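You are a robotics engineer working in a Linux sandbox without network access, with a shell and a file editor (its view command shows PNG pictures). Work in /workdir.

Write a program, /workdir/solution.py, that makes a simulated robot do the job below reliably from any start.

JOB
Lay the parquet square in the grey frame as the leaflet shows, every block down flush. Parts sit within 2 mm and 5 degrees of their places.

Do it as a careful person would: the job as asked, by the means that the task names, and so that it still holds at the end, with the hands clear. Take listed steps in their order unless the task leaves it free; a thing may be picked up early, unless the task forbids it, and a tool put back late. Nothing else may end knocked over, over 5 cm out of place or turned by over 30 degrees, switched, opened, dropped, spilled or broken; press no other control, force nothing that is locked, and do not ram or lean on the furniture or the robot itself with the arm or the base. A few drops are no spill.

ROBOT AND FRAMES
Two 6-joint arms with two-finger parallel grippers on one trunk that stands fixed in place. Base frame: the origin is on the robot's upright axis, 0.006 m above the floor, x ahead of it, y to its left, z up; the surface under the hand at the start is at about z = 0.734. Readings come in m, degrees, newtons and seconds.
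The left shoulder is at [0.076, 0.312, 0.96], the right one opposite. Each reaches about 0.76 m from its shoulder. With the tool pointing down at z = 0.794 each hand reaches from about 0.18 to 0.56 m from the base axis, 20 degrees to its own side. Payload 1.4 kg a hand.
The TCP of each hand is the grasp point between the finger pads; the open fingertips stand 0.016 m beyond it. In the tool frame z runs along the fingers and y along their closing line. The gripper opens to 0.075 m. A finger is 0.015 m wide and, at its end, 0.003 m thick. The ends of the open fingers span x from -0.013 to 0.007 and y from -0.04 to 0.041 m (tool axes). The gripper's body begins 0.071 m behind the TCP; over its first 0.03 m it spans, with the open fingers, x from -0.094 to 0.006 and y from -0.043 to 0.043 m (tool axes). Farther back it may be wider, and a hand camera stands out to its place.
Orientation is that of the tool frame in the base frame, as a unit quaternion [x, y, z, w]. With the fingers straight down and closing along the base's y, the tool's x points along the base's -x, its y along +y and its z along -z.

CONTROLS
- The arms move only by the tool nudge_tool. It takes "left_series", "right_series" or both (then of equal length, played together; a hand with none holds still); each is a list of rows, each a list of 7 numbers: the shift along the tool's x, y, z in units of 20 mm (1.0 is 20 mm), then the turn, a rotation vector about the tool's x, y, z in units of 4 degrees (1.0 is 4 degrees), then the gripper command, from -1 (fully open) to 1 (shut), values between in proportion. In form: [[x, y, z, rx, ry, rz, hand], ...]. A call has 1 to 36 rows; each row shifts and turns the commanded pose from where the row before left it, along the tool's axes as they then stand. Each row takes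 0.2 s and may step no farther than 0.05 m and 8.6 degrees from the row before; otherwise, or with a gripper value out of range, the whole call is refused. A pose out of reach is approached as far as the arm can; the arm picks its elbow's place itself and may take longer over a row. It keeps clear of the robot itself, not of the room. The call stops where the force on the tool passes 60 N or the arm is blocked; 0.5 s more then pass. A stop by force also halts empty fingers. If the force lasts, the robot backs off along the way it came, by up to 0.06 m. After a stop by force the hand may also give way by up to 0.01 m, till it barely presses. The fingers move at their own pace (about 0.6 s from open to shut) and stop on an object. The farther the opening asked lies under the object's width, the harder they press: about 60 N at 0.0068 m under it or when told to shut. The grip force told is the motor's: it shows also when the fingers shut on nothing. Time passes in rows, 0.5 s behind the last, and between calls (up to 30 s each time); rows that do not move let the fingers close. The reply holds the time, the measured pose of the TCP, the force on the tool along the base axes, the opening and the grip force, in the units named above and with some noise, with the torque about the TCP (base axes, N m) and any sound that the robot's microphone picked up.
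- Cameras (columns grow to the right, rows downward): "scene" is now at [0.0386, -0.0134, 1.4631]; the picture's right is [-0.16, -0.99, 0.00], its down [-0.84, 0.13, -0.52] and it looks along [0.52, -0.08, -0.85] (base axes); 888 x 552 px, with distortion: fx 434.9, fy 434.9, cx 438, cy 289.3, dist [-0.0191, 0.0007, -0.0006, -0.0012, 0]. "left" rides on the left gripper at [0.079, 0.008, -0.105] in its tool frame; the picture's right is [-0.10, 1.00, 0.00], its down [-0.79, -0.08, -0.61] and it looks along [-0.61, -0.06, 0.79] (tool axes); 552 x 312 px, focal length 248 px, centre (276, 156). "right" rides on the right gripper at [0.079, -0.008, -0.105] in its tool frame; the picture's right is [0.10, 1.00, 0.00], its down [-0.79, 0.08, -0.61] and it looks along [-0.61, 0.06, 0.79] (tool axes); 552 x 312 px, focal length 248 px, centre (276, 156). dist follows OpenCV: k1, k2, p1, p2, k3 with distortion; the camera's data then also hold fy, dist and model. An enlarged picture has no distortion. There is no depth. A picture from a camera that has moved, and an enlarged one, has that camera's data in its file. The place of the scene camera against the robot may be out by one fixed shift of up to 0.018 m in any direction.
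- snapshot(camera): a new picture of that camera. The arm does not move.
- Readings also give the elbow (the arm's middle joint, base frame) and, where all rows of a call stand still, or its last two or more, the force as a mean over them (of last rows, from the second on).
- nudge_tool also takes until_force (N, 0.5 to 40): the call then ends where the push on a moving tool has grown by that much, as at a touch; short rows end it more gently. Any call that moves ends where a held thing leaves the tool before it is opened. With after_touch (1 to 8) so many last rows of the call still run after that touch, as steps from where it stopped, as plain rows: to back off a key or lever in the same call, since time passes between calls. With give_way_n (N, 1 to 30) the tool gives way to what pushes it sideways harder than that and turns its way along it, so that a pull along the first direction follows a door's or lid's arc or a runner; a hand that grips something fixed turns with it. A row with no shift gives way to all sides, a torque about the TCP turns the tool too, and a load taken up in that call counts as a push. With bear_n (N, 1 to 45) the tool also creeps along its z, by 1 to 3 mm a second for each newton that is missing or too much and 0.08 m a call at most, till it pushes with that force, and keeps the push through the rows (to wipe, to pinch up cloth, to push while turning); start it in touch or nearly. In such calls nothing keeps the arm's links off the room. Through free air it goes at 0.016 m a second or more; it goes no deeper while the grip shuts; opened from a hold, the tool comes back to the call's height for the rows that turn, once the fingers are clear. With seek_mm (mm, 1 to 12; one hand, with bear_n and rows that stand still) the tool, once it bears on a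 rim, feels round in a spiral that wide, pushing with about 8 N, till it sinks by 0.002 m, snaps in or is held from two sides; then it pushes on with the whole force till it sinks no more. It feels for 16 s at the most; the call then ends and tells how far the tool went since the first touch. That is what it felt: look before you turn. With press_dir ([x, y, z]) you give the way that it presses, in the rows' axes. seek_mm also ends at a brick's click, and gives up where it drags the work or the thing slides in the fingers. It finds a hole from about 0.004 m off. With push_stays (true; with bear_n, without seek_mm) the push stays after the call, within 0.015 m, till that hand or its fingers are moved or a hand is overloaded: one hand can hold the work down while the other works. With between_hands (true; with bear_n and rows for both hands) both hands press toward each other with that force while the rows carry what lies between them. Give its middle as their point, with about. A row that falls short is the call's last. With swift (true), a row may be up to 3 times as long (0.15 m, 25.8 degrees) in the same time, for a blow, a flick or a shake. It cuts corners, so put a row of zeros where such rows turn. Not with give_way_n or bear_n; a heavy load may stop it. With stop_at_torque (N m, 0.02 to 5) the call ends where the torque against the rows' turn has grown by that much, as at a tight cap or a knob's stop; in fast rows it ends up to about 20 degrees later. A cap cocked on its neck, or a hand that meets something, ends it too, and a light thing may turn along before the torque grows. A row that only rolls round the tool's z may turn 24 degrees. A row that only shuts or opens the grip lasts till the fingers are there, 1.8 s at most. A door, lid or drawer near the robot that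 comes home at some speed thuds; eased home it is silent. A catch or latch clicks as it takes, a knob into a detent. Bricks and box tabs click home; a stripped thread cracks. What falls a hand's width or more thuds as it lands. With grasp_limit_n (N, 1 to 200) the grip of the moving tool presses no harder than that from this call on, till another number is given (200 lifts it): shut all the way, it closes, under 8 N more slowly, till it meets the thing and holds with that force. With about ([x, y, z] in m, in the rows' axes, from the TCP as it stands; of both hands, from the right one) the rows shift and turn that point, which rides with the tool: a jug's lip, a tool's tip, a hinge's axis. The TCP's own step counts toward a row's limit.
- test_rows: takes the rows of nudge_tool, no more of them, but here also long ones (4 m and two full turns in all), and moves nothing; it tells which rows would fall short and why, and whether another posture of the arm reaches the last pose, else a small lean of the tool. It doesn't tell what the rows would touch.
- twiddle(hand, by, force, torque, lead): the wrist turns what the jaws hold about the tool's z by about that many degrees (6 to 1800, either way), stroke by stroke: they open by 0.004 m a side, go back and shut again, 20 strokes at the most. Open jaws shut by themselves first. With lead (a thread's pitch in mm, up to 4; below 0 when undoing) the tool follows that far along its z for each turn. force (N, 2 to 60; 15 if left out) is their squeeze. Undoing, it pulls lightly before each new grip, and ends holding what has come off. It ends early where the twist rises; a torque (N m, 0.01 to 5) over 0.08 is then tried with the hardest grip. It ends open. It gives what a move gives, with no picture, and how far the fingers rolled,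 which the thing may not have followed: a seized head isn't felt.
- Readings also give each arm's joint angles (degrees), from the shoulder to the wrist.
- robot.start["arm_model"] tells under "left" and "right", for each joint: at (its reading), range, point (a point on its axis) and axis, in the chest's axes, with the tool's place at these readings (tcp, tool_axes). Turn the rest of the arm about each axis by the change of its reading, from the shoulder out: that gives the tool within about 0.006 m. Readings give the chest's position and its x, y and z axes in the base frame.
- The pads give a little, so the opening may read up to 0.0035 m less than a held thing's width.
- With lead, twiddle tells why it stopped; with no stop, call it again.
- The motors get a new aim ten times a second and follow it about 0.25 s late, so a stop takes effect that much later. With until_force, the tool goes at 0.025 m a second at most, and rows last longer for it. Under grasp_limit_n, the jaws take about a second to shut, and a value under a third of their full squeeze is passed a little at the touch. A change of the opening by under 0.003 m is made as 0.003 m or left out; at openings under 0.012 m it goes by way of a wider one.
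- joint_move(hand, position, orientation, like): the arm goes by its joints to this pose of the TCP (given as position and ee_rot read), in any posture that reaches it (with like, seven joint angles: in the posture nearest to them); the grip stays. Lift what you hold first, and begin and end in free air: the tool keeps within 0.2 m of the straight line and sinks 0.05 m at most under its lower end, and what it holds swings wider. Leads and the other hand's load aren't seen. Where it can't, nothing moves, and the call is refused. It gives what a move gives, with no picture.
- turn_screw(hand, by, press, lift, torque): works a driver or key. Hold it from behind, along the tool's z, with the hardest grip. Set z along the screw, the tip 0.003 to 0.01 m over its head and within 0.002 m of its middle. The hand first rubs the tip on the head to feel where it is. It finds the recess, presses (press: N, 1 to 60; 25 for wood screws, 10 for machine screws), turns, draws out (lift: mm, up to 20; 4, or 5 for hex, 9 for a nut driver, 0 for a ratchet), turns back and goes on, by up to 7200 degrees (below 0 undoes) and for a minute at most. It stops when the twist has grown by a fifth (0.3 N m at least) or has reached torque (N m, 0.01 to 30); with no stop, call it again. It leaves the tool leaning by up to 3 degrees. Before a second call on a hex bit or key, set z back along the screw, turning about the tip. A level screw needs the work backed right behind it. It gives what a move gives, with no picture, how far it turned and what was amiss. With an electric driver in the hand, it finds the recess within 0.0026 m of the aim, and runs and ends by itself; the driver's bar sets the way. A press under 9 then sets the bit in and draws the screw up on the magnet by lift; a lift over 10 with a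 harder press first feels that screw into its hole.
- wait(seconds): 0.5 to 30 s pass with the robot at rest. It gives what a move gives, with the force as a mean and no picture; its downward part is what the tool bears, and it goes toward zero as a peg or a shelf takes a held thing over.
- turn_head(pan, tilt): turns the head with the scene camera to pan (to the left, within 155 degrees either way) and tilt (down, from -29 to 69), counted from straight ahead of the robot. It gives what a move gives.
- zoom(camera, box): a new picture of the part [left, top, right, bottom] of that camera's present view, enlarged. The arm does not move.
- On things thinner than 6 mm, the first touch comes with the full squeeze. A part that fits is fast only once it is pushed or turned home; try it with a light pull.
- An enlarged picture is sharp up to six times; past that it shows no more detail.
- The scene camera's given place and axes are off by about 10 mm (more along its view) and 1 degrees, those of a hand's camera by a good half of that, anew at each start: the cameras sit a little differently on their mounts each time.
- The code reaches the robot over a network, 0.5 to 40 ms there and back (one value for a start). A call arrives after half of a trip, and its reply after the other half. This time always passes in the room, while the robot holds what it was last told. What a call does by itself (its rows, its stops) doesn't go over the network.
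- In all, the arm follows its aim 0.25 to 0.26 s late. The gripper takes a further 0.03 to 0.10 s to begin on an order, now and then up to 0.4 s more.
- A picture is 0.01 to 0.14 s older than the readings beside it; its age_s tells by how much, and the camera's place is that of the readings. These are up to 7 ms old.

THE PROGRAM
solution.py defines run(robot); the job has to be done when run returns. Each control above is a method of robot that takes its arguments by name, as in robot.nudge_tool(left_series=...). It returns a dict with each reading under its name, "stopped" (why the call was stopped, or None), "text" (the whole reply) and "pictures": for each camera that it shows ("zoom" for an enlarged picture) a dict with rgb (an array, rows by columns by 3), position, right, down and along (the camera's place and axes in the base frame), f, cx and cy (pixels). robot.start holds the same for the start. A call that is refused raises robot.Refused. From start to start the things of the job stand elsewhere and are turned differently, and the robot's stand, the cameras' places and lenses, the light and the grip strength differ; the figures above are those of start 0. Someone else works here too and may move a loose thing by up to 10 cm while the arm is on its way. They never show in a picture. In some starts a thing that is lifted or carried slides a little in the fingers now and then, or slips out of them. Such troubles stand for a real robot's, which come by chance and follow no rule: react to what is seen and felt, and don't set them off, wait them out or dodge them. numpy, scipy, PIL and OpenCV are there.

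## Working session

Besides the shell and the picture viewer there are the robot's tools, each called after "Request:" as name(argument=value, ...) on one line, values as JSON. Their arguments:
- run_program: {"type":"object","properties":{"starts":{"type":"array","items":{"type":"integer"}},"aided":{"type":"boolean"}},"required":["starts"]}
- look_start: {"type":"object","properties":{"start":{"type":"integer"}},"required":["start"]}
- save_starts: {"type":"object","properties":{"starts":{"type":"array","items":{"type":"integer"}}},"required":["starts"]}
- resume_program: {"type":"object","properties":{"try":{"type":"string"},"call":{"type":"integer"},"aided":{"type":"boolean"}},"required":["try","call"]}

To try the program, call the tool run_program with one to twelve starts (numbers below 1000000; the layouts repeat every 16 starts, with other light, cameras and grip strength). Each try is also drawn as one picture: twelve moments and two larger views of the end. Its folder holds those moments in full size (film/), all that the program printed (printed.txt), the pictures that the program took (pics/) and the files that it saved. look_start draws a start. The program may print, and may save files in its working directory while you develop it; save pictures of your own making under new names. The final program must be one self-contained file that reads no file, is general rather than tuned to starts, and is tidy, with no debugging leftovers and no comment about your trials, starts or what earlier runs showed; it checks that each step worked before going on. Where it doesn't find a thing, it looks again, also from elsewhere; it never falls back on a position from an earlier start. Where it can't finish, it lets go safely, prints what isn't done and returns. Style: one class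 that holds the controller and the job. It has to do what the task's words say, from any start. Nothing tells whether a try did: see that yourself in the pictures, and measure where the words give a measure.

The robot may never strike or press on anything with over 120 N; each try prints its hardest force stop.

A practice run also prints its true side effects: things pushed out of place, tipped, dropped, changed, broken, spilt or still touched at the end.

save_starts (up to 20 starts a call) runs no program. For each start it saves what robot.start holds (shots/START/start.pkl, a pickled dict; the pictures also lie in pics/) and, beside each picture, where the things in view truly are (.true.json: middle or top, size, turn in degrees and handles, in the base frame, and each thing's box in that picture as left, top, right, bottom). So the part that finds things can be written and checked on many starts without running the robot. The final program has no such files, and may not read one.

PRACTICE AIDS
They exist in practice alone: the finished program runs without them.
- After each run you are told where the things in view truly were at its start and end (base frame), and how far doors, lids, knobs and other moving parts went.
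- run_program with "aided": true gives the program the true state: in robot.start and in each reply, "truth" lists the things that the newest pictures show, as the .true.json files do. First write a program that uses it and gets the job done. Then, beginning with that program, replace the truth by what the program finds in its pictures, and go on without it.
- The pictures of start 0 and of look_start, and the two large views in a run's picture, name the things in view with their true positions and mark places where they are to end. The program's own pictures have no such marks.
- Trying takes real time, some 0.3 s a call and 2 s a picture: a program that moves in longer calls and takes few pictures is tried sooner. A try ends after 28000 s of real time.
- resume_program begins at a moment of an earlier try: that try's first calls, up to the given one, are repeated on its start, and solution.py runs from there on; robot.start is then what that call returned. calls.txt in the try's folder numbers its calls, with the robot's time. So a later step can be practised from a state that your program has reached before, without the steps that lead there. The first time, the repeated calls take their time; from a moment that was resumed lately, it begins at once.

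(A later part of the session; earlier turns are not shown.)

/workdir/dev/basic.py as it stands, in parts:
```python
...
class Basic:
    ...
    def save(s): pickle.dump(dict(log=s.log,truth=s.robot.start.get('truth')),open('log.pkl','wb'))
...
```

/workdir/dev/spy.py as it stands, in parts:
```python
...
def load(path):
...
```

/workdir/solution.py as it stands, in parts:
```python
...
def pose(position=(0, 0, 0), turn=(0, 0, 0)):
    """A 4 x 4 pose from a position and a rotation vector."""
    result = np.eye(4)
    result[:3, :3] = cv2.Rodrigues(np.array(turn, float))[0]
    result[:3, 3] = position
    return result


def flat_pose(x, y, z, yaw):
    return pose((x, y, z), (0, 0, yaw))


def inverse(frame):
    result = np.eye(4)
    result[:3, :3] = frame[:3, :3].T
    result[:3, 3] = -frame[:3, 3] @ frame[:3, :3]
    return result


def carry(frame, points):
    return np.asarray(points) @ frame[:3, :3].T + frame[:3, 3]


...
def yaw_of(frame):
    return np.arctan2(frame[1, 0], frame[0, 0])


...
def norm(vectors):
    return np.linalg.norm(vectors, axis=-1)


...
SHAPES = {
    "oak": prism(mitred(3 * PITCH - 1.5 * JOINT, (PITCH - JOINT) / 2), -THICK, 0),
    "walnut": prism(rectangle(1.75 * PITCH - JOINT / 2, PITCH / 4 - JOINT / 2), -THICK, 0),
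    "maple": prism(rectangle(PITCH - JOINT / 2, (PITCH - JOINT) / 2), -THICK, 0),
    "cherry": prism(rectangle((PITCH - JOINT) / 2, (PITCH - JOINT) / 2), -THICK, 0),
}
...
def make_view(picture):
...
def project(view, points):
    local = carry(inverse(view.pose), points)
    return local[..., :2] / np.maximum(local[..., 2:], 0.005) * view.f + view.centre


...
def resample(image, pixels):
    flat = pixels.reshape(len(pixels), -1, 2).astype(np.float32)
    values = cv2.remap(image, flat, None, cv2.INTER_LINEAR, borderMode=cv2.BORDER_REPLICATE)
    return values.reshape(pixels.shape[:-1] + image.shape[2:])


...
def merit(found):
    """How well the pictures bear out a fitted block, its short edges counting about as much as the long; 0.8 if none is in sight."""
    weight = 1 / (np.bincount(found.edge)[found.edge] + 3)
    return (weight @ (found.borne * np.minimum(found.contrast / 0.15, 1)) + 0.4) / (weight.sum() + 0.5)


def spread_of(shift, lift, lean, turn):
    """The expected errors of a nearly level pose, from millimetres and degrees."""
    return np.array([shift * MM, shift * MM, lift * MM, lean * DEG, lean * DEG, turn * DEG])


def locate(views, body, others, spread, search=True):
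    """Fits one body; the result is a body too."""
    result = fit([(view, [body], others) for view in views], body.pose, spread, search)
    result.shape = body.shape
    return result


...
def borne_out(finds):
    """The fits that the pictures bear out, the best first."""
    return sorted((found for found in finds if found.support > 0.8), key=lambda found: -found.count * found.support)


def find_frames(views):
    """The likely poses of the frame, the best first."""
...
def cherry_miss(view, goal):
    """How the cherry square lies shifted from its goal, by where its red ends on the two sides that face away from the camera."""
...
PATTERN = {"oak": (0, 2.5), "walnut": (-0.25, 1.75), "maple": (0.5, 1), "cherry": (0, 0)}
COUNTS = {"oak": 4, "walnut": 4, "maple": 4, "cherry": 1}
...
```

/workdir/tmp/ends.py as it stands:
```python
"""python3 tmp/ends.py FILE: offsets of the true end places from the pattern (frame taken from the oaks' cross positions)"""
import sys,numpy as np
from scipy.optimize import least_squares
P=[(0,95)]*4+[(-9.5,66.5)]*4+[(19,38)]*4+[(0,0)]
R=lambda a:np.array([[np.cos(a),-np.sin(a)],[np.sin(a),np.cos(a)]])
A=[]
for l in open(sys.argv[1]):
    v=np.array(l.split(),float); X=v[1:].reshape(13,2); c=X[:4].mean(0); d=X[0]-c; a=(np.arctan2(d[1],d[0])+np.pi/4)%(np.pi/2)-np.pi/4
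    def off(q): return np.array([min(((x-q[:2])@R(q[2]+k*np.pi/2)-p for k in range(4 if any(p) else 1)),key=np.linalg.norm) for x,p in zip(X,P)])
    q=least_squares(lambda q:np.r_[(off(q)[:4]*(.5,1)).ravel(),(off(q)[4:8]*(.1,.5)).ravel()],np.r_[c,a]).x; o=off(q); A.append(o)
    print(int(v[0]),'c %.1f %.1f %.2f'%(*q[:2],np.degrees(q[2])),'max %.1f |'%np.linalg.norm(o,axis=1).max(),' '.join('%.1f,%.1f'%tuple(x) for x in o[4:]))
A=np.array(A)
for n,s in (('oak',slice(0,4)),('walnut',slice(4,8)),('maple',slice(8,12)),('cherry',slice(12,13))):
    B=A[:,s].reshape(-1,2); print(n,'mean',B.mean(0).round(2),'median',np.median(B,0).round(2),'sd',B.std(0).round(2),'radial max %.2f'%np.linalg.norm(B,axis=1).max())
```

Request:
run_program(starts=[208,212,213,214,215,216,217,218,219,220,221,222])

```text
start 208: the program ran to its end; ended at 1356 s after 756 calls; force stops 0; side effects: none; picture: runs/040_start208/film.png
truly, at the start (base frame, m): oak border middle [0.346, -0.052, 0.744], turned 79.0 degrees; oak border middle [0.467, -0.265, 0.744], turned 4.0 degrees; oak border middle [0.44, -0.384, 0.744], turned -14.0 degrees; oak border middle [0.549, -0.488, 0.744], turned 173.0 degrees; walnut strip middle [0.659, 0.163, 0.744], turned -5.0 degrees; walnut strip middle [0.511, 0.104, 0.744], turned -2.0 degrees; walnut strip middle [0.586, 0.29, 0.744], turned -36.0 degrees; walnut strip middle [0.567, 0.423, 0.744], turned 124.0 degrees; maple block middle [0.381, 0.158, 0.744], turned 154.0 degrees; maple block middle [0.421, 0.431, 0.744], turned 12.0 degrees; maple block middle [0.679, 0.38, 0.744], turned -158.0 degrees; maple block middle [0.454, 0.297, 0.744], turned 109.0 degrees; cherry square middle [0.509, 0.195, 0.744], turned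 42.0 degrees; stripped gear middle [0.427, 0.746, 0.738], turned -65.0 degrees; blue tray middle [0.55, 0.666, 0.747], turned -99.0 degrees
truly, at the end (base frame, m): oak border middle [0.533, 0.04, 0.756], turned 175.0 degrees; oak border middle [0.62, -0.063, 0.756], turned 85.0 degrees; oak border middle [0.517, -0.15, 0.756], turned -5.0 degrees; oak border middle [0.429, -0.046, 0.756], turned -95.0 degrees; walnut strip middle [0.529, -0.123, 0.756], turned -5.0 degrees; walnut strip middle [0.52, 0.013, 0.756], turned -5.0 degrees; walnut strip middle [0.457, -0.058, 0.756], turned -95.0 degrees; walnut strip middle [0.593, -0.05, 0.756], turned 85.0 degrees; maple block middle [0.488, -0.032, 0.756], turned 85.0 degrees; maple block middle [0.548, -0.017, 0.756], turned -5.0 degrees; maple block middle [0.504, -0.092, 0.756], turned 175.0 degrees; maple block middle [0.562, -0.077, 0.756], turned 85.0 degrees; cherry square middle [0.525, -0.054, 0.756], turned -5.0 degrees
The parquet square is laid.

start 212: the program ran to its end; ended at 1256 s after 606 calls; force stops 0; side effects: none; picture: runs/040_start212/film.png
truly, at the start (base frame, m): oak border middle [0.507, -0.274, 0.745], turned -11.0 degrees; oak border middle [0.524, -0.362, 0.745], turned 2.0 degrees; oak border middle [0.477, -0.422, 0.745], turned 0.0 degrees; oak border middle [0.418, -0.518, 0.745], turned -1.0 degrees; walnut strip middle [0.465, 0.08, 0.745], turned -9.0 degrees; walnut strip middle [0.639, 0.229, 0.745], turned -175.0 degrees; walnut strip middle [0.672, 0.273, 0.745], turned 178.0 degrees; walnut strip middle [0.49, 0.309, 0.745], turned 16.0 degrees; maple block middle [0.318, -0.132, 0.745], turned -117.0 degrees; maple block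 middle [0.338, 0.208, 0.745], turned 35.0 degrees; maple block middle [0.542, 0.427, 0.745], turned 160.0 degrees; maple block middle [0.371, 0.418, 0.745], turned 140.0 degrees; cherry square middle [0.51, 0.158, 0.745], turned 54.0 degrees; blue tray middle [0.455, 0.636, 0.748], turned -93.0 degrees; stripped gear middle [0.324, 0.704, 0.739], turned -59.0 degrees
truly, at the end (base frame, m): oak border middle [0.5, 0.012, 0.757], turned -179.0 degrees; oak border middle [0.596, -0.082, 0.757], turned 91.0 degrees; oak border middle [0.503, -0.179, 0.757], turned 1.0 degrees; oak border middle [0.405, -0.085, 0.757], turned -89.0 degrees; walnut strip middle [0.512, -0.15, 0.757], turned 1.0 degrees; walnut strip middle [0.434, -0.094, 0.757], turned 91.0 degrees; walnut strip middle [0.568, -0.072, 0.757], turned 91.0 degrees; walnut strip middle [0.49, -0.016, 0.757], turned 1.0 degrees; maple block middle [0.484, -0.122, 0.757], turned -179.0 degrees; maple block middle [0.54, -0.102, 0.757], turned 91.0 degrees; maple block middle [0.521, -0.044, 0.757], turned -179.0 degrees; maple block middle [0.462, -0.065, 0.757], turned 91.0 degrees; cherry square middle [0.5, -0.084, 0.757], turned 1.0 degrees; stripped gear middle [0.324, 0.704, 0.739], turned -59.0 degrees
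The parquet square is laid.

start 213: the program ran to its end; ended at 1159 s after 480 calls; force stops 0; side effects: none; picture: runs/040_start213/film.png
truly, at the start (base frame, m): oak border middle [0.383, -0.318, 0.751], turned 9.0 degrees; oak border middle [0.453, -0.417, 0.751], turned -3.0 degrees; oak border middle [0.433, -0.475, 0.751], turned -6.0 degrees; oak border middle [0.428, -0.54, 0.751], turned -6.0 degrees; walnut strip middle [0.582, 0.064, 0.751], turned -58.0 degrees; walnut strip middle [0.592, 0.166, 0.751], turned 3.0 degrees; walnut strip middle [0.594, 0.243, 0.751], turned -1.0 degrees; walnut strip middle [0.555, 0.334, 0.751], turned -172.0 degrees; maple block middle [0.319, 0.04, 0.751], turned -105.0 degrees; maple block middle [0.406, 0.274, 0.751], turned -21.0 degrees; maple block middle [0.355, 0.421, 0.751], turned 135.0 degrees; maple block middle [0.333, 0.132, 0.751], turned -158.0 degrees; cherry square middle [0.481, 0.032, 0.751], turned -132.0 degrees; stripped gear middle [0.363, 0.663, 0.746], turned -64.0 degrees; blue tray middle [0.488, 0.584, 0.754], turned -98.0 degrees
truly, at the end (base frame, m): 
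The parquet square is laid.

start 214: the program ran to its end; ended at 996 s after 422 calls; force stops 0; side effects: none; picture: runs/040_start214/film.png
truly, at the start (base frame, m): oak border middle [0.346, -0.351, 0.743], turned 7.0 degrees; oak border middle [0.386, -0.446, 0.743], turned -5.0 degrees; oak border middle [0.37, -0.509, 0.743], turned -8.0 degrees; oak border middle [0.374, -0.597, 0.743], turned -4.0 degrees; walnut strip middle [0.57, 0.087, 0.743], turned -9.0 degrees; walnut strip middle [0.422, 0.022, 0.743], turned -11.0 degrees; walnut strip middle [0.319, 0.183, 0.743], turned 18.0 degrees; walnut strip middle [0.607, 0.278, 0.743], turned 115.0 degrees; maple block middle [0.287, -0.016, 0.743], turned -127.0 degrees; maple block middle [0.452, 0.298, 0.743], turned 47.0 degrees; maple block middle [0.355, 0.283, 0.743], turned -103.0 degrees; maple block middle [0.341, 0.099, 0.743], turned -9.0 degrees; cherry square middle [0.564, 0.028, 0.743], turned -176.0 degrees; leaflet middle [0.69, -0.291, 0.866], turned -94.0 degrees
truly, at the end (base frame, m): oak border middle [0.525, -0.19, 0.755], turned 84.0 degrees; oak border middle [0.335, -0.168, 0.755], turned -96.0 degrees; oak border middle [0.42, -0.274, 0.755], turned -6.0 degrees; oak border middle [0.441, -0.084, 0.755], turned 174.0 degrees; walnut strip middle [0.428, -0.111, 0.755], turned -6.0 degrees; walnut strip middle [0.432, -0.247, 0.755], turned -6.0 degrees; walnut strip middle [0.498, -0.178, 0.755], turned 84.0 degrees; walnut strip middle [0.362, -0.181, 0.755], turned 84.0 degrees; maple block middle [0.467, -0.202, 0.755], turned -96.0 degrees; maple block middle [0.394, -0.156, 0.755], turned -96.0 degrees; maple block middle [0.454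, -0.143, 0.755], turned 174.0 degrees; maple block middle [0.407, -0.215, 0.755], turned -6.0 degrees; cherry square middle [0.429, -0.178, 0.755], turned -6.0 degrees; stripped gear middle [0.352, 0.624, 0.738], turned -66.0 degrees
The parquet square is laid.

start 215: the program ran to its end; ended at 1151 s after 498 calls; force stops 0; side effects: none; picture: runs/040_start215/film.png
truly, at the start (base frame, m): oak border middle [0.513, -0.228, 0.758], turned 22.0 degrees; oak border middle [0.55, -0.32, 0.758], turned 10.0 degrees; oak border middle [0.568, -0.384, 0.758], turned 14.0 degrees; oak border middle [0.591, -0.45, 0.758], turned -173.0 degrees; walnut strip middle [0.451, 0.182, 0.758], turned 119.0 degrees; walnut strip middle [0.582, 0.318, 0.758], turned 33.0 degrees; walnut strip middle [0.325, 0.411, 0.758], turned -171.0 degrees; walnut strip middle [0.338, 0.293, 0.758], turned -159.0 degrees; maple block middle [0.258, 0.174, 0.758], turned -174.0 degrees; maple block middle [0.31, -0.095, 0.758], turned 29.0 degrees; maple block middle [0.292, 0.051, 0.758], turned -77.0 degrees; maple block middle [0.462, 0.454, 0.758], turned -114.0 degrees; cherry square middle [0.372, 0.174, 0.758], turned 161.0 degrees; blue tray middle [0.302, 0.649, 0.761], turned -82.0 degrees
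truly, at the end (base frame, m): oak border middle [0.396, -0.068, 0.77], turned -78.0 degrees; oak border middle [0.509, -0.141, 0.77], turned 12.0 degrees; oak border middle [0.582, -0.028, 0.77], turned 102.0 degrees; oak border middle [0.469, 0.046, 0.77], turned -168.0 degrees; walnut strip middle [0.425, -0.072, 0.77], turned 102.0 degrees; walnut strip middle [0.552, -0.023, 0.77], turned -78.0 degrees; walnut strip middle [0.513, -0.111, 0.77], turned -168.0 degrees; walnut strip middle [0.465, 0.016, 0.77], turned -168.0 degrees; maple block middle [0.478, -0.09, 0.77], turned 12.0 degrees; maple block middle [0.531, -0.057, 0.77], turned -78.0 degrees; maple block middle [0.446, -0.036, 0.77], turned 102.0 degrees; maple block middle [0.5, -0.005, 0.77], turned -168.0 degrees; cherry square middle [0.488, -0.047, 0.77], turned 101.0 degrees; stripped gear middle [0.16, 0.69, 0.753], turned -48.0 degrees; blue tray middle [0.302, 0.649, 0.761], turned -82.0 degrees
The parquet square is laid.

start 216: the program ran to its end; ended at 1153 s after 481 calls; force stops 0; side effects: none; picture: runs/040_start216/film.png
truly, at the start (base frame, m): oak border middle [0.475, -0.13, 0.756], turned 6.0 degrees; oak border middle [0.594, -0.205, 0.756], turned 3.0 degrees; oak border middle [0.525, -0.295, 0.756], turned 14.0 degrees; oak border middle [0.524, -0.377, 0.756], turned -179.0 degrees; walnut strip middle [0.461, 0.224, 0.756], turned 14.0 degrees; walnut strip middle [0.457, 0.367, 0.756], turned 9.0 degrees; walnut strip middle [0.48, 0.434, 0.756], turned 8.0 degrees; walnut strip middle [0.471, 0.475, 0.756], turned 15.0 degrees; maple block middle [0.236, 0.388, 0.756], turned -71.0 degrees; maple block middle [0.352, 0.272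, 0.756], turned -110.0 degrees; maple block middle [0.258, 0.275, 0.756], turned 55.0 degrees; maple block middle [0.457, 0.542, 0.756], turned -32.0 degrees; cherry square middle [0.343, 0.453, 0.756], turned -176.0 degrees; blue tray middle [0.294, 0.741, 0.759], turned -82.0 degrees
truly, at the end (base frame, m): oak border middle [0.458, 0.137, 0.768], turned -168.0 degrees; oak border middle [0.571, 0.063, 0.768], turned 102.0 degrees; oak border middle [0.497, -0.05, 0.768], turned 12.0 degrees; oak border middle [0.384, 0.024, 0.768], turned -78.0 degrees; walnut strip middle [0.414, 0.02, 0.768], turned -78.0 degrees; walnut strip middle [0.541, 0.067, 0.768], turned -78.0 degrees; walnut strip middle [0.5, -0.021, 0.768], turned 12.0 degrees; walnut strip middle [0.454, 0.107, 0.768], turned 12.0 degrees; maple block middle [0.436, 0.054, 0.768], turned -78.0 degrees; maple block middle [0.519, 0.032, 0.768], turned 102.0 degrees; maple block middle [0.489, 0.086, 0.768], turned 12.0 degrees; maple block middle [0.467, 0.001, 0.768], turned 12.0 degrees; cherry square middle [0.478, 0.044, 0.768], turned 100.0 degrees; blue tray middle [0.294, 0.741, 0.759], turned -82.0 degrees
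The parquet square is laid.

start 217: the program ran to its end; ended at 1117 s after 466 calls; force stops 0; side effects: none; picture: runs/040_start217/film.png
truly, at the start (base frame, m): oak border middle [0.484, -0.131, 0.745], turned -169.0 degrees; oak border middle [0.43, -0.23, 0.745], turned 6.0 degrees; oak border middle [0.397, -0.294, 0.745], turned 3.0 degrees; oak border middle [0.393, -0.385, 0.745], turned 1.0 degrees; walnut strip middle [0.403, 0.212, 0.745], turned -6.0 degrees; walnut strip middle [0.646, 0.476, 0.745], turned 109.0 degrees; walnut strip middle [0.384, 0.426, 0.745], turned 7.0 degrees; walnut strip middle [0.455, 0.537, 0.745], turned 31.0 degrees; maple block middle [0.232, 0.057, 0.745], turned 178.0 degrees; maple block middle [0.229, 0.173, 0.745], turned 103.0 degrees; maple block middle [0.243, 0.518, 0.745], turned -158.0 degrees; maple block middle [0.37, 0.317, 0.745], turned -162.0 degrees; cherry square middle [0.546, 0.323, 0.745], turned 179.0 degrees; leaflet middle [0.715, 0.005, 0.868], turned -89.0 degrees
truly, at the end (base frame, m): oak border middle [0.321, 0.041, 0.757], turned -87.0 degrees; oak border middle [0.512, 0.051, 0.757], turned 93.0 degrees; oak border middle [0.412, 0.142, 0.757], turned -177.0 degrees; oak border middle [0.421, -0.049, 0.757], turned 3.0 degrees; walnut strip middle [0.43, -0.021, 0.757], turned 3.0 degrees; walnut strip middle [0.35, 0.033, 0.757], turned -87.0 degrees; walnut strip middle [0.403, 0.113, 0.757], turned 3.0 degrees; walnut strip middle [0.483, 0.06, 0.757], turned -87.0 degrees; maple block middle [0.377, 0.064, 0.757], turned 93.0 degrees; maple block middle [0.4, 0.006, 0.757], turned -177.0 degrees; maple block middle [0.435, 0.086, 0.757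], turned -177.0 degrees; maple block middle [0.457, 0.028, 0.757], turned 93.0 degrees; cherry square middle [0.417, 0.046, 0.757], turned -176.0 degrees; stripped gear middle [0.214, 0.827, 0.74], turned -57.0 degrees; blue tray middle [0.348, 0.764, 0.748], turned -91.0 degrees
The parquet square is laid.

start 218: the program ran to its end; ended at 1179 s after 456 calls; force stops 0; side effects: none; picture: runs/040_start218/film.png
truly, at the start (base frame, m): oak border middle [0.444, -0.128, 0.751], turned -152.0 degrees; oak border middle [0.481, -0.214, 0.751], turned 8.0 degrees; oak border middle [0.479, -0.311, 0.751], turned -154.0 degrees; oak border middle [0.545, -0.374, 0.751], turned -166.0 degrees; walnut strip middle [0.47, 0.242, 0.751], turned -174.0 degrees; walnut strip middle [0.528, 0.4, 0.751], turned -8.0 degrees; walnut strip middle [0.464, 0.476, 0.751], turned 4.0 degrees; walnut strip middle [0.407, 0.513, 0.751], turned 14.0 degrees; maple block middle [0.327, 0.564, 0.751], turned -103.0 degrees; maple block middle [0.214, 0.244, 0.751], turned 149.0 degrees; maple block middle [0.262, 0.355, 0.751], turned -172.0 degrees; maple block middle [0.222, 0.464, 0.751], turned -83.0 degrees; cherry square middle [0.328, 0.209, 0.751], turned -140.0 degrees; leaflet middle [0.7, 0.136, 0.874], turned -77.0 degrees
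truly, at the end (base frame, m): oak border middle [0.412, 0.153, 0.763], turned -165.0 degrees; oak border middle [0.462, -0.031, 0.763], turned 15.0 degrees; oak border middle [0.344, 0.036, 0.763], turned -75.0 degrees; oak border middle [0.528, 0.086, 0.763], turned 105.0 degrees; walnut strip middle [0.499, 0.087, 0.763], turned 105.0 degrees; walnut strip middle [0.464, -0.001, 0.763], turned 15.0 degrees; walnut strip middle [0.374, 0.034, 0.763], turned -75.0 degrees; walnut strip middle [0.411, 0.124, 0.763], turned 15.0 degrees; maple block middle [0.479, 0.052, 0.763], turned 105.0 degrees; maple block middle [0.445, 0.104, 0.763], turned 15.0 degrees; maple block middle [0.394, 0.068, 0.763], turned 105.0 degrees; maple block middle [0.429, 0.018, 0.763], turned -165.0 degrees; cherry square middle [0.435, 0.061, 0.763], turned -74.0 degrees; blue tray middle [0.216, 0.747, 0.754], turned -79.0 degrees
The parquet square is laid.

start 219: the program ran to its end; ended at 1308 s after 515 calls; force stops 0; side effects: none; picture: runs/040_start219/film.png
truly, at the start (base frame, m): oak border middle [0.479, -0.28, 0.752], turned 8.0 degrees; oak border middle [0.455, -0.364, 0.752], turned 1.0 degrees; oak border middle [0.512, -0.427, 0.752], turned -2.0 degrees; oak border middle [0.574, -0.52, 0.752], turned -8.0 degrees; walnut strip middle [0.51, 0.127, 0.752], turned -86.0 degrees; walnut strip middle [0.712, 0.234, 0.752], turned 9.0 degrees; walnut strip middle [0.55, 0.268, 0.752], turned -173.0 degrees; walnut strip middle [0.548, 0.352, 0.752], turned -10.0 degrees; maple block middle [0.517, 0.464, 0.752], turned 95.0 degrees; maple block middle [0.405, 0.233, 0.752], turned 27.0 degrees; maple block middle [0.422, 0.384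, 0.752], turned -149.0 degrees; maple block middle [0.683, 0.128, 0.752], turned 20.0 degrees; cherry square middle [0.382, 0.077, 0.752], turned 57.0 degrees; stripped gear middle [0.392, 0.699, 0.747], turned -61.0 degrees; blue tray middle [0.521, 0.626, 0.755], turned -95.0 degrees
truly, at the end (base frame, m): oak border middle [0.541, -0.19, 0.764], turned -1.0 degrees; oak border middle [0.447, -0.092, 0.764], turned -91.0 degrees; oak border middle [0.638, -0.095, 0.764], turned 89.0 degrees; oak border middle [0.545, 0.001, 0.764], turned 179.0 degrees; walnut strip middle [0.61, -0.085, 0.764], turned -91.0 degrees; walnut strip middle [0.552, -0.162, 0.764], turned -1.0 degrees; walnut strip middle [0.475, -0.103, 0.764], turned 89.0 degrees; walnut strip middle [0.535, -0.027, 0.764], turned -1.0 degrees; maple block middle [0.564, -0.055, 0.764], turned -1.0 degrees; maple block middle [0.504, -0.075, 0.764], turned -91.0 degrees; maple block middle [0.522, -0.133, 0.764], turned -1.0 degrees; maple block middle [0.581, -0.115, 0.764], turned 89.0 degrees; cherry square middle [0.543, -0.095, 0.764], turned 91.0 degrees; stripped gear middle [0.392, 0.699, 0.747], turned -61.0 degrees
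The parquet square is laid.

start 220: the program ran to its end; ended at 1423 s after 673 calls; force stops 0; side effects: none; picture: runs/040_start220/film.png
truly, at the start (base frame, m): oak border middle [0.312, -0.293, 0.757], turned -20.0 degrees; oak border middle [0.345, -0.385, 0.757], turned -7.0 degrees; oak border middle [0.254, -0.435, 0.757], turned 170.0 degrees; oak border middle [0.3, -0.52, 0.757], turned 164.0 degrees; walnut strip middle [0.566, 0.156, 0.757], turned -150.0 degrees; walnut strip middle [0.485, 0.071, 0.757], turned -174.0 degrees; walnut strip middle [0.656, 0.352, 0.757], turned -99.0 degrees; walnut strip middle [0.522, 0.412, 0.757], turned 34.0 degrees; maple block middle [0.348, 0.196, 0.757], turned -127.0 degrees; maple block middle [0.348, 0.322, 0.757], turned -88.0 degrees; maple block middle [0.453, 0.248, 0.757], turned 74.0 degrees; maple block middle [0.27, 0.252, 0.757], turned 77.0 degrees; cherry square middle [0.278, 0.042, 0.757], turned -89.0 degrees; stripped gear middle [0.372, 0.683, 0.752], turned -68.0 degrees; blue tray middle [0.49, 0.595, 0.76], turned -102.0 degrees; leaflet middle [0.697, -0.278, 0.88], turned -90.0 degrees
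truly, at the end (base frame, m): oak border middle [0.405, -0.217, 0.769], turned -8.0 degrees; oak border middle [0.513, -0.136, 0.769], turned 82.0 degrees; oak border middle [0.324, -0.109, 0.769], turned -98.0 degrees; oak border middle [0.433, -0.028, 0.769], turned 172.0 degrees; walnut strip middle [0.351, -0.121, 0.769], turned 82.0 degrees; walnut strip middle [0.487, -0.122, 0.769], turned -98.0 degrees; walnut strip middle [0.419, -0.191, 0.769], turned 172.0 degrees; walnut strip middle [0.419, -0.055, 0.769], turned -8.0 degrees; maple block middle [0.454, -0.147, 0.769], turned -98.0 degrees; maple block middle [0.384, -0.097, 0.769], turned -98.0 degrees; maple block middle [0.393, -0.157, 0.769], turned -8.0 degrees; maple block middle [0.444, -0.087, 0.769], turned 172.0 degrees; cherry square middle [0.419, -0.121, 0.769], turned 172.0 degrees; stripped gear middle [0.372, 0.683, 0.752], turned -68.0 degrees
The parquet square is laid.

start 221: the program ran to its end; ended at 1153 s after 557 calls; force stops 0; side effects: none; picture: runs/040_start221/film.png
truly, at the start (base frame, m): oak border middle [0.446, -0.179, 0.742], turned 3.0 degrees; oak border middle [0.456, -0.246, 0.742], turned -2.0 degrees; oak border middle [0.446, -0.318, 0.742], turned -10.0 degrees; oak border middle [0.457, -0.4, 0.742], turned -4.0 degrees; walnut strip middle [0.444, 0.246, 0.742], turned 43.0 degrees; walnut strip middle [0.601, 0.203, 0.742], turned -69.0 degrees; walnut strip middle [0.571, 0.325, 0.742], turned 173.0 degrees; walnut strip middle [0.527, 0.512, 0.742], turned -61.0 degrees; maple block middle [0.287, 0.189, 0.742], turned 62.0 degrees; maple block middle [0.421, 0.573, 0.742], turned 81.0 degrees; maple block middle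 [0.338, 0.348, 0.742], turned 56.0 degrees; maple block middle [0.354, 0.514, 0.742], turned -82.0 degrees; cherry square middle [0.609, 0.456, 0.742], turned 18.0 degrees
truly, at the end (base frame, m): oak border middle [0.369, 0.019, 0.754], turned -92.0 degrees; oak border middle [0.468, 0.112, 0.754], turned 178.0 degrees; oak border middle [0.462, -0.079, 0.754], turned -2.0 degrees; oak border middle [0.56, 0.013, 0.754], turned 88.0 degrees; walnut strip middle [0.458, 0.084, 0.754], turned -2.0 degrees; walnut strip middle [0.532, 0.024, 0.754], turned -92.0 degrees; walnut strip middle [0.473, -0.051, 0.754], turned 178.0 degrees; walnut strip middle [0.397, 0.009, 0.754], turned 88.0 degrees; maple block middle [0.503, -0.005, 0.754], turned 88.0 degrees; maple block middle [0.486, 0.054, 0.754], turned -1.0 degrees; maple block middle [0.426, 0.038, 0.754], turned -92.0 degrees; maple block middle [0.445, -0.022, 0.754], turned 178.0 degrees; cherry square middle [0.465, 0.016, 0.754], turned -2.0 degrees
The parquet square is laid.

start 222: the program ran to its end; ended at 1087 s after 459 calls; force stops 0; side effects: none; picture: runs/040_start222/film.png
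truly, at the start (base frame, m): oak border middle [0.488, -0.199, 0.758], turned 9.0 degrees; oak border middle [0.409, -0.3, 0.758], turned 4.0 degrees; oak border middle [0.451, -0.373, 0.758], turned 14.0 degrees; oak border middle [0.602, -0.41, 0.758], turned 7.0 degrees; walnut strip middle [0.424, 0.241, 0.758], turned 13.0 degrees; walnut strip middle [0.237, 0.261, 0.758], turned 176.0 degrees; walnut strip middle [0.453, 0.175, 0.758], turned -16.0 degrees; walnut strip middle [0.395, 0.362, 0.758], turned 147.0 degrees; maple block middle [0.217, 0.08, 0.758], turned -19.0 degrees; maple block middle [0.324, 0.505, 0.758], turned 122.0 degrees; maple block middle [0.295, 0.133, 0.758], turned -76.0 degrees; maple block middle [0.257, 0.34, 0.758], turned -179.0 degrees; cherry square middle [0.256, -0.057, 0.758], turned -56.0 degrees; leaflet middle [0.707, 0.047, 0.881], turned -73.0 degrees
truly, at the end (base frame, m): oak border middle [0.527, -0.008, 0.77], turned 102.0 degrees; oak border middle [0.34, -0.047, 0.77], turned -78.0 degrees; oak border middle [0.453, -0.121, 0.77], turned 12.0 degrees; oak border middle [0.415, 0.066, 0.77], turned -168.0 degrees; walnut strip middle [0.41, 0.036, 0.77], turned 12.0 degrees; walnut strip middle [0.457, -0.092, 0.77], turned 12.0 degrees; walnut strip middle [0.497, -0.005, 0.77], turned -79.0 degrees; walnut strip middle [0.37, -0.051, 0.77], turned 102.0 degrees; maple block middle [0.475, -0.039, 0.77], turned -79.0 degrees; maple block middle [0.445, 0.014, 0.77], turned 12.0 degrees; maple block middle [0.391, -0.017, 0.77], turned -78.0 degrees; maple block middle [0.423, -0.069, 0.77], turned 12.0 degrees; cherry square middle [0.434, -0.028, 0.77], turned 102.0 degrees; blue tray middle [0.254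, 0.67, 0.761], turned -82.0 degrees
The parquet square is laid.
```

View /workdir/runs/040_start213/film.png

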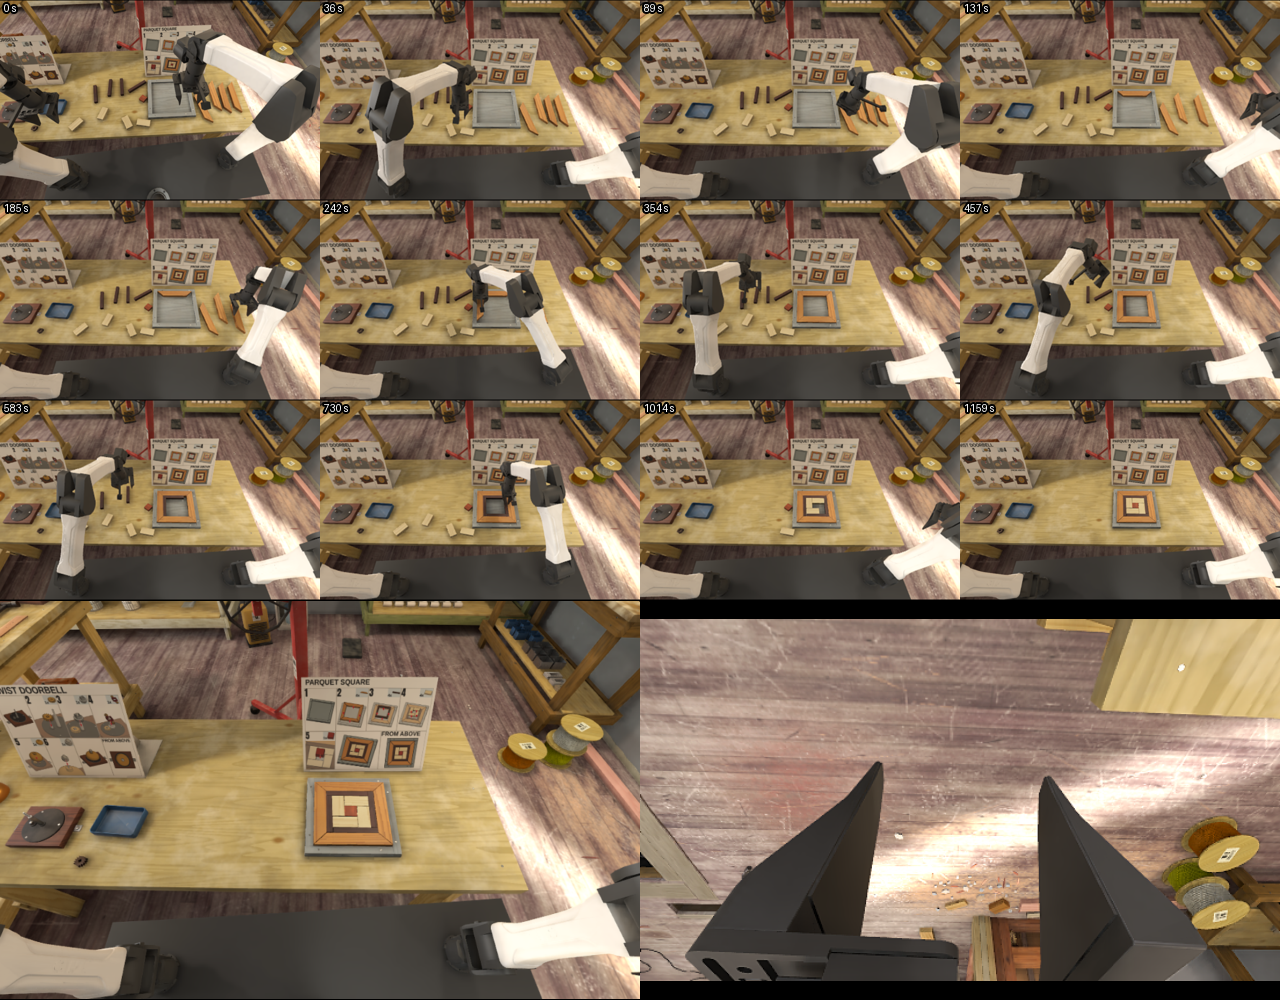

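```bash
cd /workdir && cat > tmp/e040.txt <<'EOF'
208 533 40 620 -63 517 -150 429 -46 529 -123 520 13 457 -58 593 -50 488 -32 548 -17 504 -92 562 -77 525 -54
212 500 12 596 -82 503 -179 405 -85 512 -150 434 -94 568 -72 490 -16 484 -122 540 -102 521 -44 462 -65 500 -84
214 525 -190 335 -168 420 -274 441 -84 428 -111 432 -247 498 -178 362 -181 467 -202 394 -156 454 -143 407 -215 429 -178
215 396 -68 509 -141 582 -28 469 46 425 -72 552 -23 513 -111 465 16 478 -90 531 -57 446 -36 500 -5 488 -47
216 458 137 571 63 497 -50 384 24 414 20 541 67 500 -21 454 107 436 54 519 32 489 86 467 1 478 44
217 321 41 512 51 412 142 421 -49 430 -21 350 33 403 113 483 60 377 64 400 6 435 86 457 28 417 46
218 412 153 462 -31 344 36 528 86 499 87 464 -1 374 34 411 124 479 52 445 104 394 68 429 18 435 61
219 541 -190 447 -92 638 -95 545 1 610 -85 552 -162 475 -103 535 -27 564 -55 504 -75 522 -133 581 -115 543 -95
220 405 -217 513 -136 324 -109 433 -28 351 -121 487 -122 419 -191 419 -55 454 -147 384 -97 393 -157 444 -87 419 -121
221 369 19 468 112 462 -79 560 13 458 84 532 24 473 -51 397 9 503 -5 486 54 426 38 445 -22 465 16
222 527 -8 340 -47 453 -121 415 66 410 36 457 -92 497 -5 370 -51 475 -39 445 14 391 -17 423 -69 434 -28
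EOF
python3 tmp/ends.py tmp/e040.txt; tail -22 runs/040_start213/calls.txt; ls runs/040_start213/pics | tail -12; for s in 208 212 220; do echo; echo $s; awk '{print $4}' runs/040_start$s/calls.txt | uniq -c | awk '$1>8{printf "%s×%s ",$1,$2}'; done; echo; cut -d' ' -f4- runs/040_start2*/calls.txt | sort | uniq -c
```

```text
208 c 524.6 -54.9 -5.00 max 2.0 | -0.8,1.0 -1.0,0.7 0.5,0.6 -1.3,1.2 0.6,0.5 1.0,1.8 -1.7,0.8 -0.2,1.2 0.3,0.9
212 c 500.8 -83.4 0.87 max 2.2 | -0.7,0.2 -0.1,0.4 -0.9,0.9 -0.2,1.1 -1.7,0.3 0.2,1.0 1.8,1.1 0.0,0.5 -0.8,-0.6
214 c 430.1 -179.0 -6.51 max 1.5 | -0.3,0.8 -0.1,0.9 0.8,0.9 -0.2,0.9 -0.3,1.3 -0.3,0.5 0.7,0.5 -0.1,0.4 -1.2,0.8
215 c 488.9 -47.6 12.08 max 2.0 | -1.0,1.1 -1.4,0.4 -0.8,0.5 -0.5,0.7 0.5,1.2 -1.0,1.2 1.3,1.5 0.8,1.3 -0.7,0.8
216 c 477.5 43.4 11.75 max 1.6 | -0.5,0.5 -0.6,0.5 0.6,1.2 -0.6,0.5 -0.2,0.5 0.6,0.3 0.9,1.3 -0.1,1.4 0.6,0.5
217 c 416.5 46.3 2.81 max 2.0 | -0.7,1.4 -0.6,0.6 -0.7,0.7 -0.9,0.6 0.6,0.6 -0.6,1.5 1.4,0.7 1.3,1.6 0.5,-0.4
218 c 436.3 60.9 15.15 max 1.9 | 0.7,0.9 -1.1,0.5 -0.2,0.6 1.6,1.0 0.8,0.9 0.7,1.3 -1.1,0.9 -0.8,1.5 -1.2,0.4
219 c 542.6 -94.3 -1.09 max 2.4 | -1.1,0.7 -1.2,1.0 -0.5,0.9 0.6,0.7 1.7,1.7 -0.4,0.9 0.8,1.1 0.9,0.8 0.4,-0.7
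220 c 418.6 -122.5 -8.33 max 1.6 | 1.2,0.6 -0.9,1.1 -0.8,1.2 0.1,0.4 0.1,0.5 1.2,-0.0 1.4,-0.2 0.9,0.8 0.1,1.6
221 c 464.6 16.4 -1.84 max 1.8 | 0.7,0.8 -0.2,0.6 -1.1,0.6 -0.1,0.8 1.2,1.1 1.2,0.2 1.3,1.3 -0.6,1.0 0.4,-0.4
222 c 433.6 -27.6 11.60 max 1.6 | -0.8,0.6 -0.5,1.3 0.1,0.2 -0.6,0.5 0.5,0.3 0.5,0.5 -0.0,1.6 -0.3,0.4 0.3,-0.4
oak mean [-0.07  0.51] median [-0.06  0.53] sd [0.43 0.18] radial max 1.22
walnut mean [-0.37  0.75] median [-0.55  0.73] sd [0.69 0.28] radial max 1.90
maple mean [0.36 0.9 ] median [0.56 0.94] sd [0.85 0.48] radial max 2.40
cherry mean [-0.11  0.23] median [0.29 0.42] sd [0.67 0.72] radial max 1.58
459 1095.0 s zoom
460 1098.2 s nudge_tool
461 1098.2 s snapshot
462 1098.3 s zoom
463 1099.9 s nudge_tool
464 1101.0 s nudge_tool
465 1102.4 s nudge_tool
466 1110.1 s nudge_tool
467 1110.8 s nudge_tool
468 1110.9 s zoom
469 1111.2 s zoom
470 1111.2 s zoom
471 1119.2 s nudge_tool
472 1124.3 s nudge_tool
473 1124.3 s snapshot
474 1132.2 s nudge_tool
475 1135.8 s nudge_tool
476 1143.7 s nudge_tool
477 1147.8 s nudge_tool
478 1147.8 s snapshot
479 1156.2 s nudge_tool
480 1158.9 s nudge_tool
509_zoom.json
509_zoom.png
515_zoom.json
515_zoom.png
516_zoom.json
516_zoom.png
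517_zoom.json
517_zoom.png
520_left.json
520_left.png
526_right.json
526_right.png

208
10×zoom 
212
10×zoom 
220
10×zoom 
   3767 nudge_tool
   1408 snapshot
     24 turn_head
   1170 zoom
```

```bash
cd /workdir && sed -n 800,822p solution.py && cat > tmp/fine.py <<'EOF'
import sys, json, glob, numpy as np, cv2
sys.path.insert(0,'/workdir')
import solution as S
from PIL import Image
def pic(p):
    d=json.load(open(p[:-4]+'.json')); d['rgb']=np.array(Image.open(p).convert('RGB')); return d
tiles=[]
for d in sys.argv[1:]:
    z=sorted(glob.glob(d+'/pics/*_zoom.png'))
    ov,wide,cl=(S.make_view(pic(p)) for p in z[3:6])
    fs=S.find_frames([ov])
    for v in (wide,cl):
        for search in (True,False): fs=[S.locate([v],f,[],S.spread_of(4,8,1,1),search) for f in fs]
        fs=S.borne_out(fs)
    fr=fs[0]
    last=S.make_view(pic(z[-1]))
    bl=[]
    for kind in S.PATTERN:
        for side in range(S.COUNTS[kind]):
            g=fr.pose@S.flat_pose(0,0,S.THICK,side*np.pi/2)@S.pose((*np.multiply(S.PATTERN[kind],S.PITCH),0))
            bl.append(S.Record(kind=kind,shape=S.SHAPES[kind],pose=g,goal=g))
    for it in range(3):
        for b in bl:
            f=S.locate([last],b,[fr]+[o for o in bl if o is not b],S.spread_of(1.5,0.05,0.05,1.5),False); b.pose=f.pose; b.m=S.merit(f)
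    off=np.array([(S.inverse(b.goal)@b.pose)[:2,3]*1000 for b in bl]); yaw=np.array([S.yaw_of(S.inverse(b.goal)@b.pose)/S.DEG for b in bl])
    r=np.linalg.norm(off,axis=1)
    cm=np.linalg.norm(S.cherry_miss(last,bl[-1].goal))*1000
    print(d[-3:],z[-1][-12:],'frame %.2f'%fr.support,'max oak %.1f walnut %.1f maple %.1f cherry %.1f (by colour %.1f) | yaw %.1f | merit min %.2f'%(r[:4].max(),r[4:8].max(),r[8:12].max(),r[12],cm,np.abs(yaw).max(),min(b.m for b in bl)))
    g=np.linspace(-0.135,0.135,400); P=np.stack(np.meshgrid(-g,-g,[S.THICK],indexing='ij'),-1)[:,:,0]
    t=S.resample(last.image,S.project(last,S.carry(fr.pose,P))).astype(np.uint8).copy()
    cv2.putText(t,d[-3:],(4,20),0,0.7,(255,255,0),2); tiles.append(t)
while len(tiles)%4: tiles.append(0*tiles[0])
Image.fromarray(np.concatenate([np.concatenate(tiles[k:k+4],1) for k in range(0,len(tiles),4)])).save('tmp/fine_ends.png')
EOF
python3 tmp/fine.py runs/040_start*
```

```text
    kinds = {}
    for plan in plans:
        kinds.setdefault((plan.arm.hand, plan.grasp.heading, plan.grasp.pitch), plan)
    return list(kinds.values())[:14]


# Where the blocks of one side lie in the frame, in the leaflet's order; the other sides follow by quarter turns.
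PATTERN = {"oak": (0, 2.5), "walnut": (-0.25, 1.75), "maple": (0.5, 1), "cherry": (0, 0)}
COUNTS = {"oak": 4, "walnut": 4, "maple": 4, "cherry": 1}
# The directions in which a block butts against the ring around it.
BUTTS = {"oak": (0, 1, 0), "walnut": (-1, 1, 0), "maple": (1, 1, 0), "cherry": (0, 0, 0)}
DESCENT = 24 * MM
BEARING = 8 * MM
SLIP = np.array([3 * MM, 0.7 * MM, 1.5 * MM, DEG, 1.7 * DEG, DEG])
RUN_UP = np.array([0.8, 0.5, 0.5, 1.5, 1.5, 2]) * DEG
WORK_AREA = box((-330, 380), (-560, 720), (0,))
PARKED = np.array([95, 5, 100, 75, 0, 0]) * DEG
DETOURS = sorted(itertools.product((0, -0.05, 0.05, -0.11, 0.11), repeat=2), key=lambda pair: abs(pair[0]) + abs(pair[1]))
# The tries to get a block in, in millimetres: the play sought, how much deeper to push, and how widely to feel about.
ATTEMPTS = [(0.5, 0.5, 0), (0.9, 3, 0), (1.4, 4, 3.5), (1.8, 6, -5), (2.5, 8, 6.5)]
FEEL = np.array([(0, 0), (1, 0), (-1, 0), (0, 1), (0, -1), (0.7, 0.7), (-0.7, -0.7), (-0.7, 0.7), (0.7, -0.7), (0, 0)])
MOST_STEPS = 90

208 798_zoom.png frame 0.99 max oak 1.0 walnut 1.1 maple 2.1 cherry 0.8 (by colour 1.3) | yaw 0.4 | merit min 0.88
212 646_zoom.png frame 0.98 max oak 1.0 walnut 0.9 maple 1.9 cherry 0.4 (by colour 0.7) | yaw 0.5 | merit min 0.92
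213 517_zoom.png frame 1.00 max oak 0.9 walnut 1.3 maple 1.5 cherry 1.0 (by colour 0.5) | yaw 0.8 | merit min 0.93
214 464_zoom.png frame 0.98 max oak 0.9 walnut 1.1 maple 1.8 cherry 0.7 (by colour 0.7) | yaw 0.5 | merit min 0.90
215 539_zoom.png frame 0.99 max oak 1.1 walnut 1.1 maple 1.7 cherry 0.5 (by colour 1.1) | yaw 0.3 | merit min 0.92
216 521_zoom.png frame 0.98 max oak 0.9 walnut 0.7 maple 1.9 cherry 1.0 (by colour 0.9) | yaw 1.2 | merit min 0.92
217 507_zoom.png frame 0.98 max oak 0.9 walnut 1.1 maple 2.0 cherry 0.5 (by colour 0.9) | yaw 1.2 | merit min 0.90
218 496_zoom.png frame 0.99 max oak 0.9 walnut 2.3 maple 1.9 cherry 0.2 (by colour 0.6) | yaw 0.3 | merit min 0.90
219 561_zoom.png frame 0.94 max oak 0.7 walnut 1.0 maple 1.9 cherry 0.8 (by colour 1.1) | yaw 0.8 | merit min 0.90
220 716_zoom.png frame 0.99 max oak 0.9 walnut 1.3 maple 1.8 cherry 0.7 (by colour 1.5) | yaw 0.6 | merit min 0.91
221 596_zoom.png frame 1.00 max oak 1.0 walnut 1.0 maple 1.8 cherry 0.5 (by colour 0.5) | yaw 0.8 | merit min 0.92
222 499_zoom.png frame 1.00 max oak 1.0 walnut 1.4 maple 1.4 cherry 1.6 (by colour 1.3) | yaw 0.5 | merit min 0.93
```

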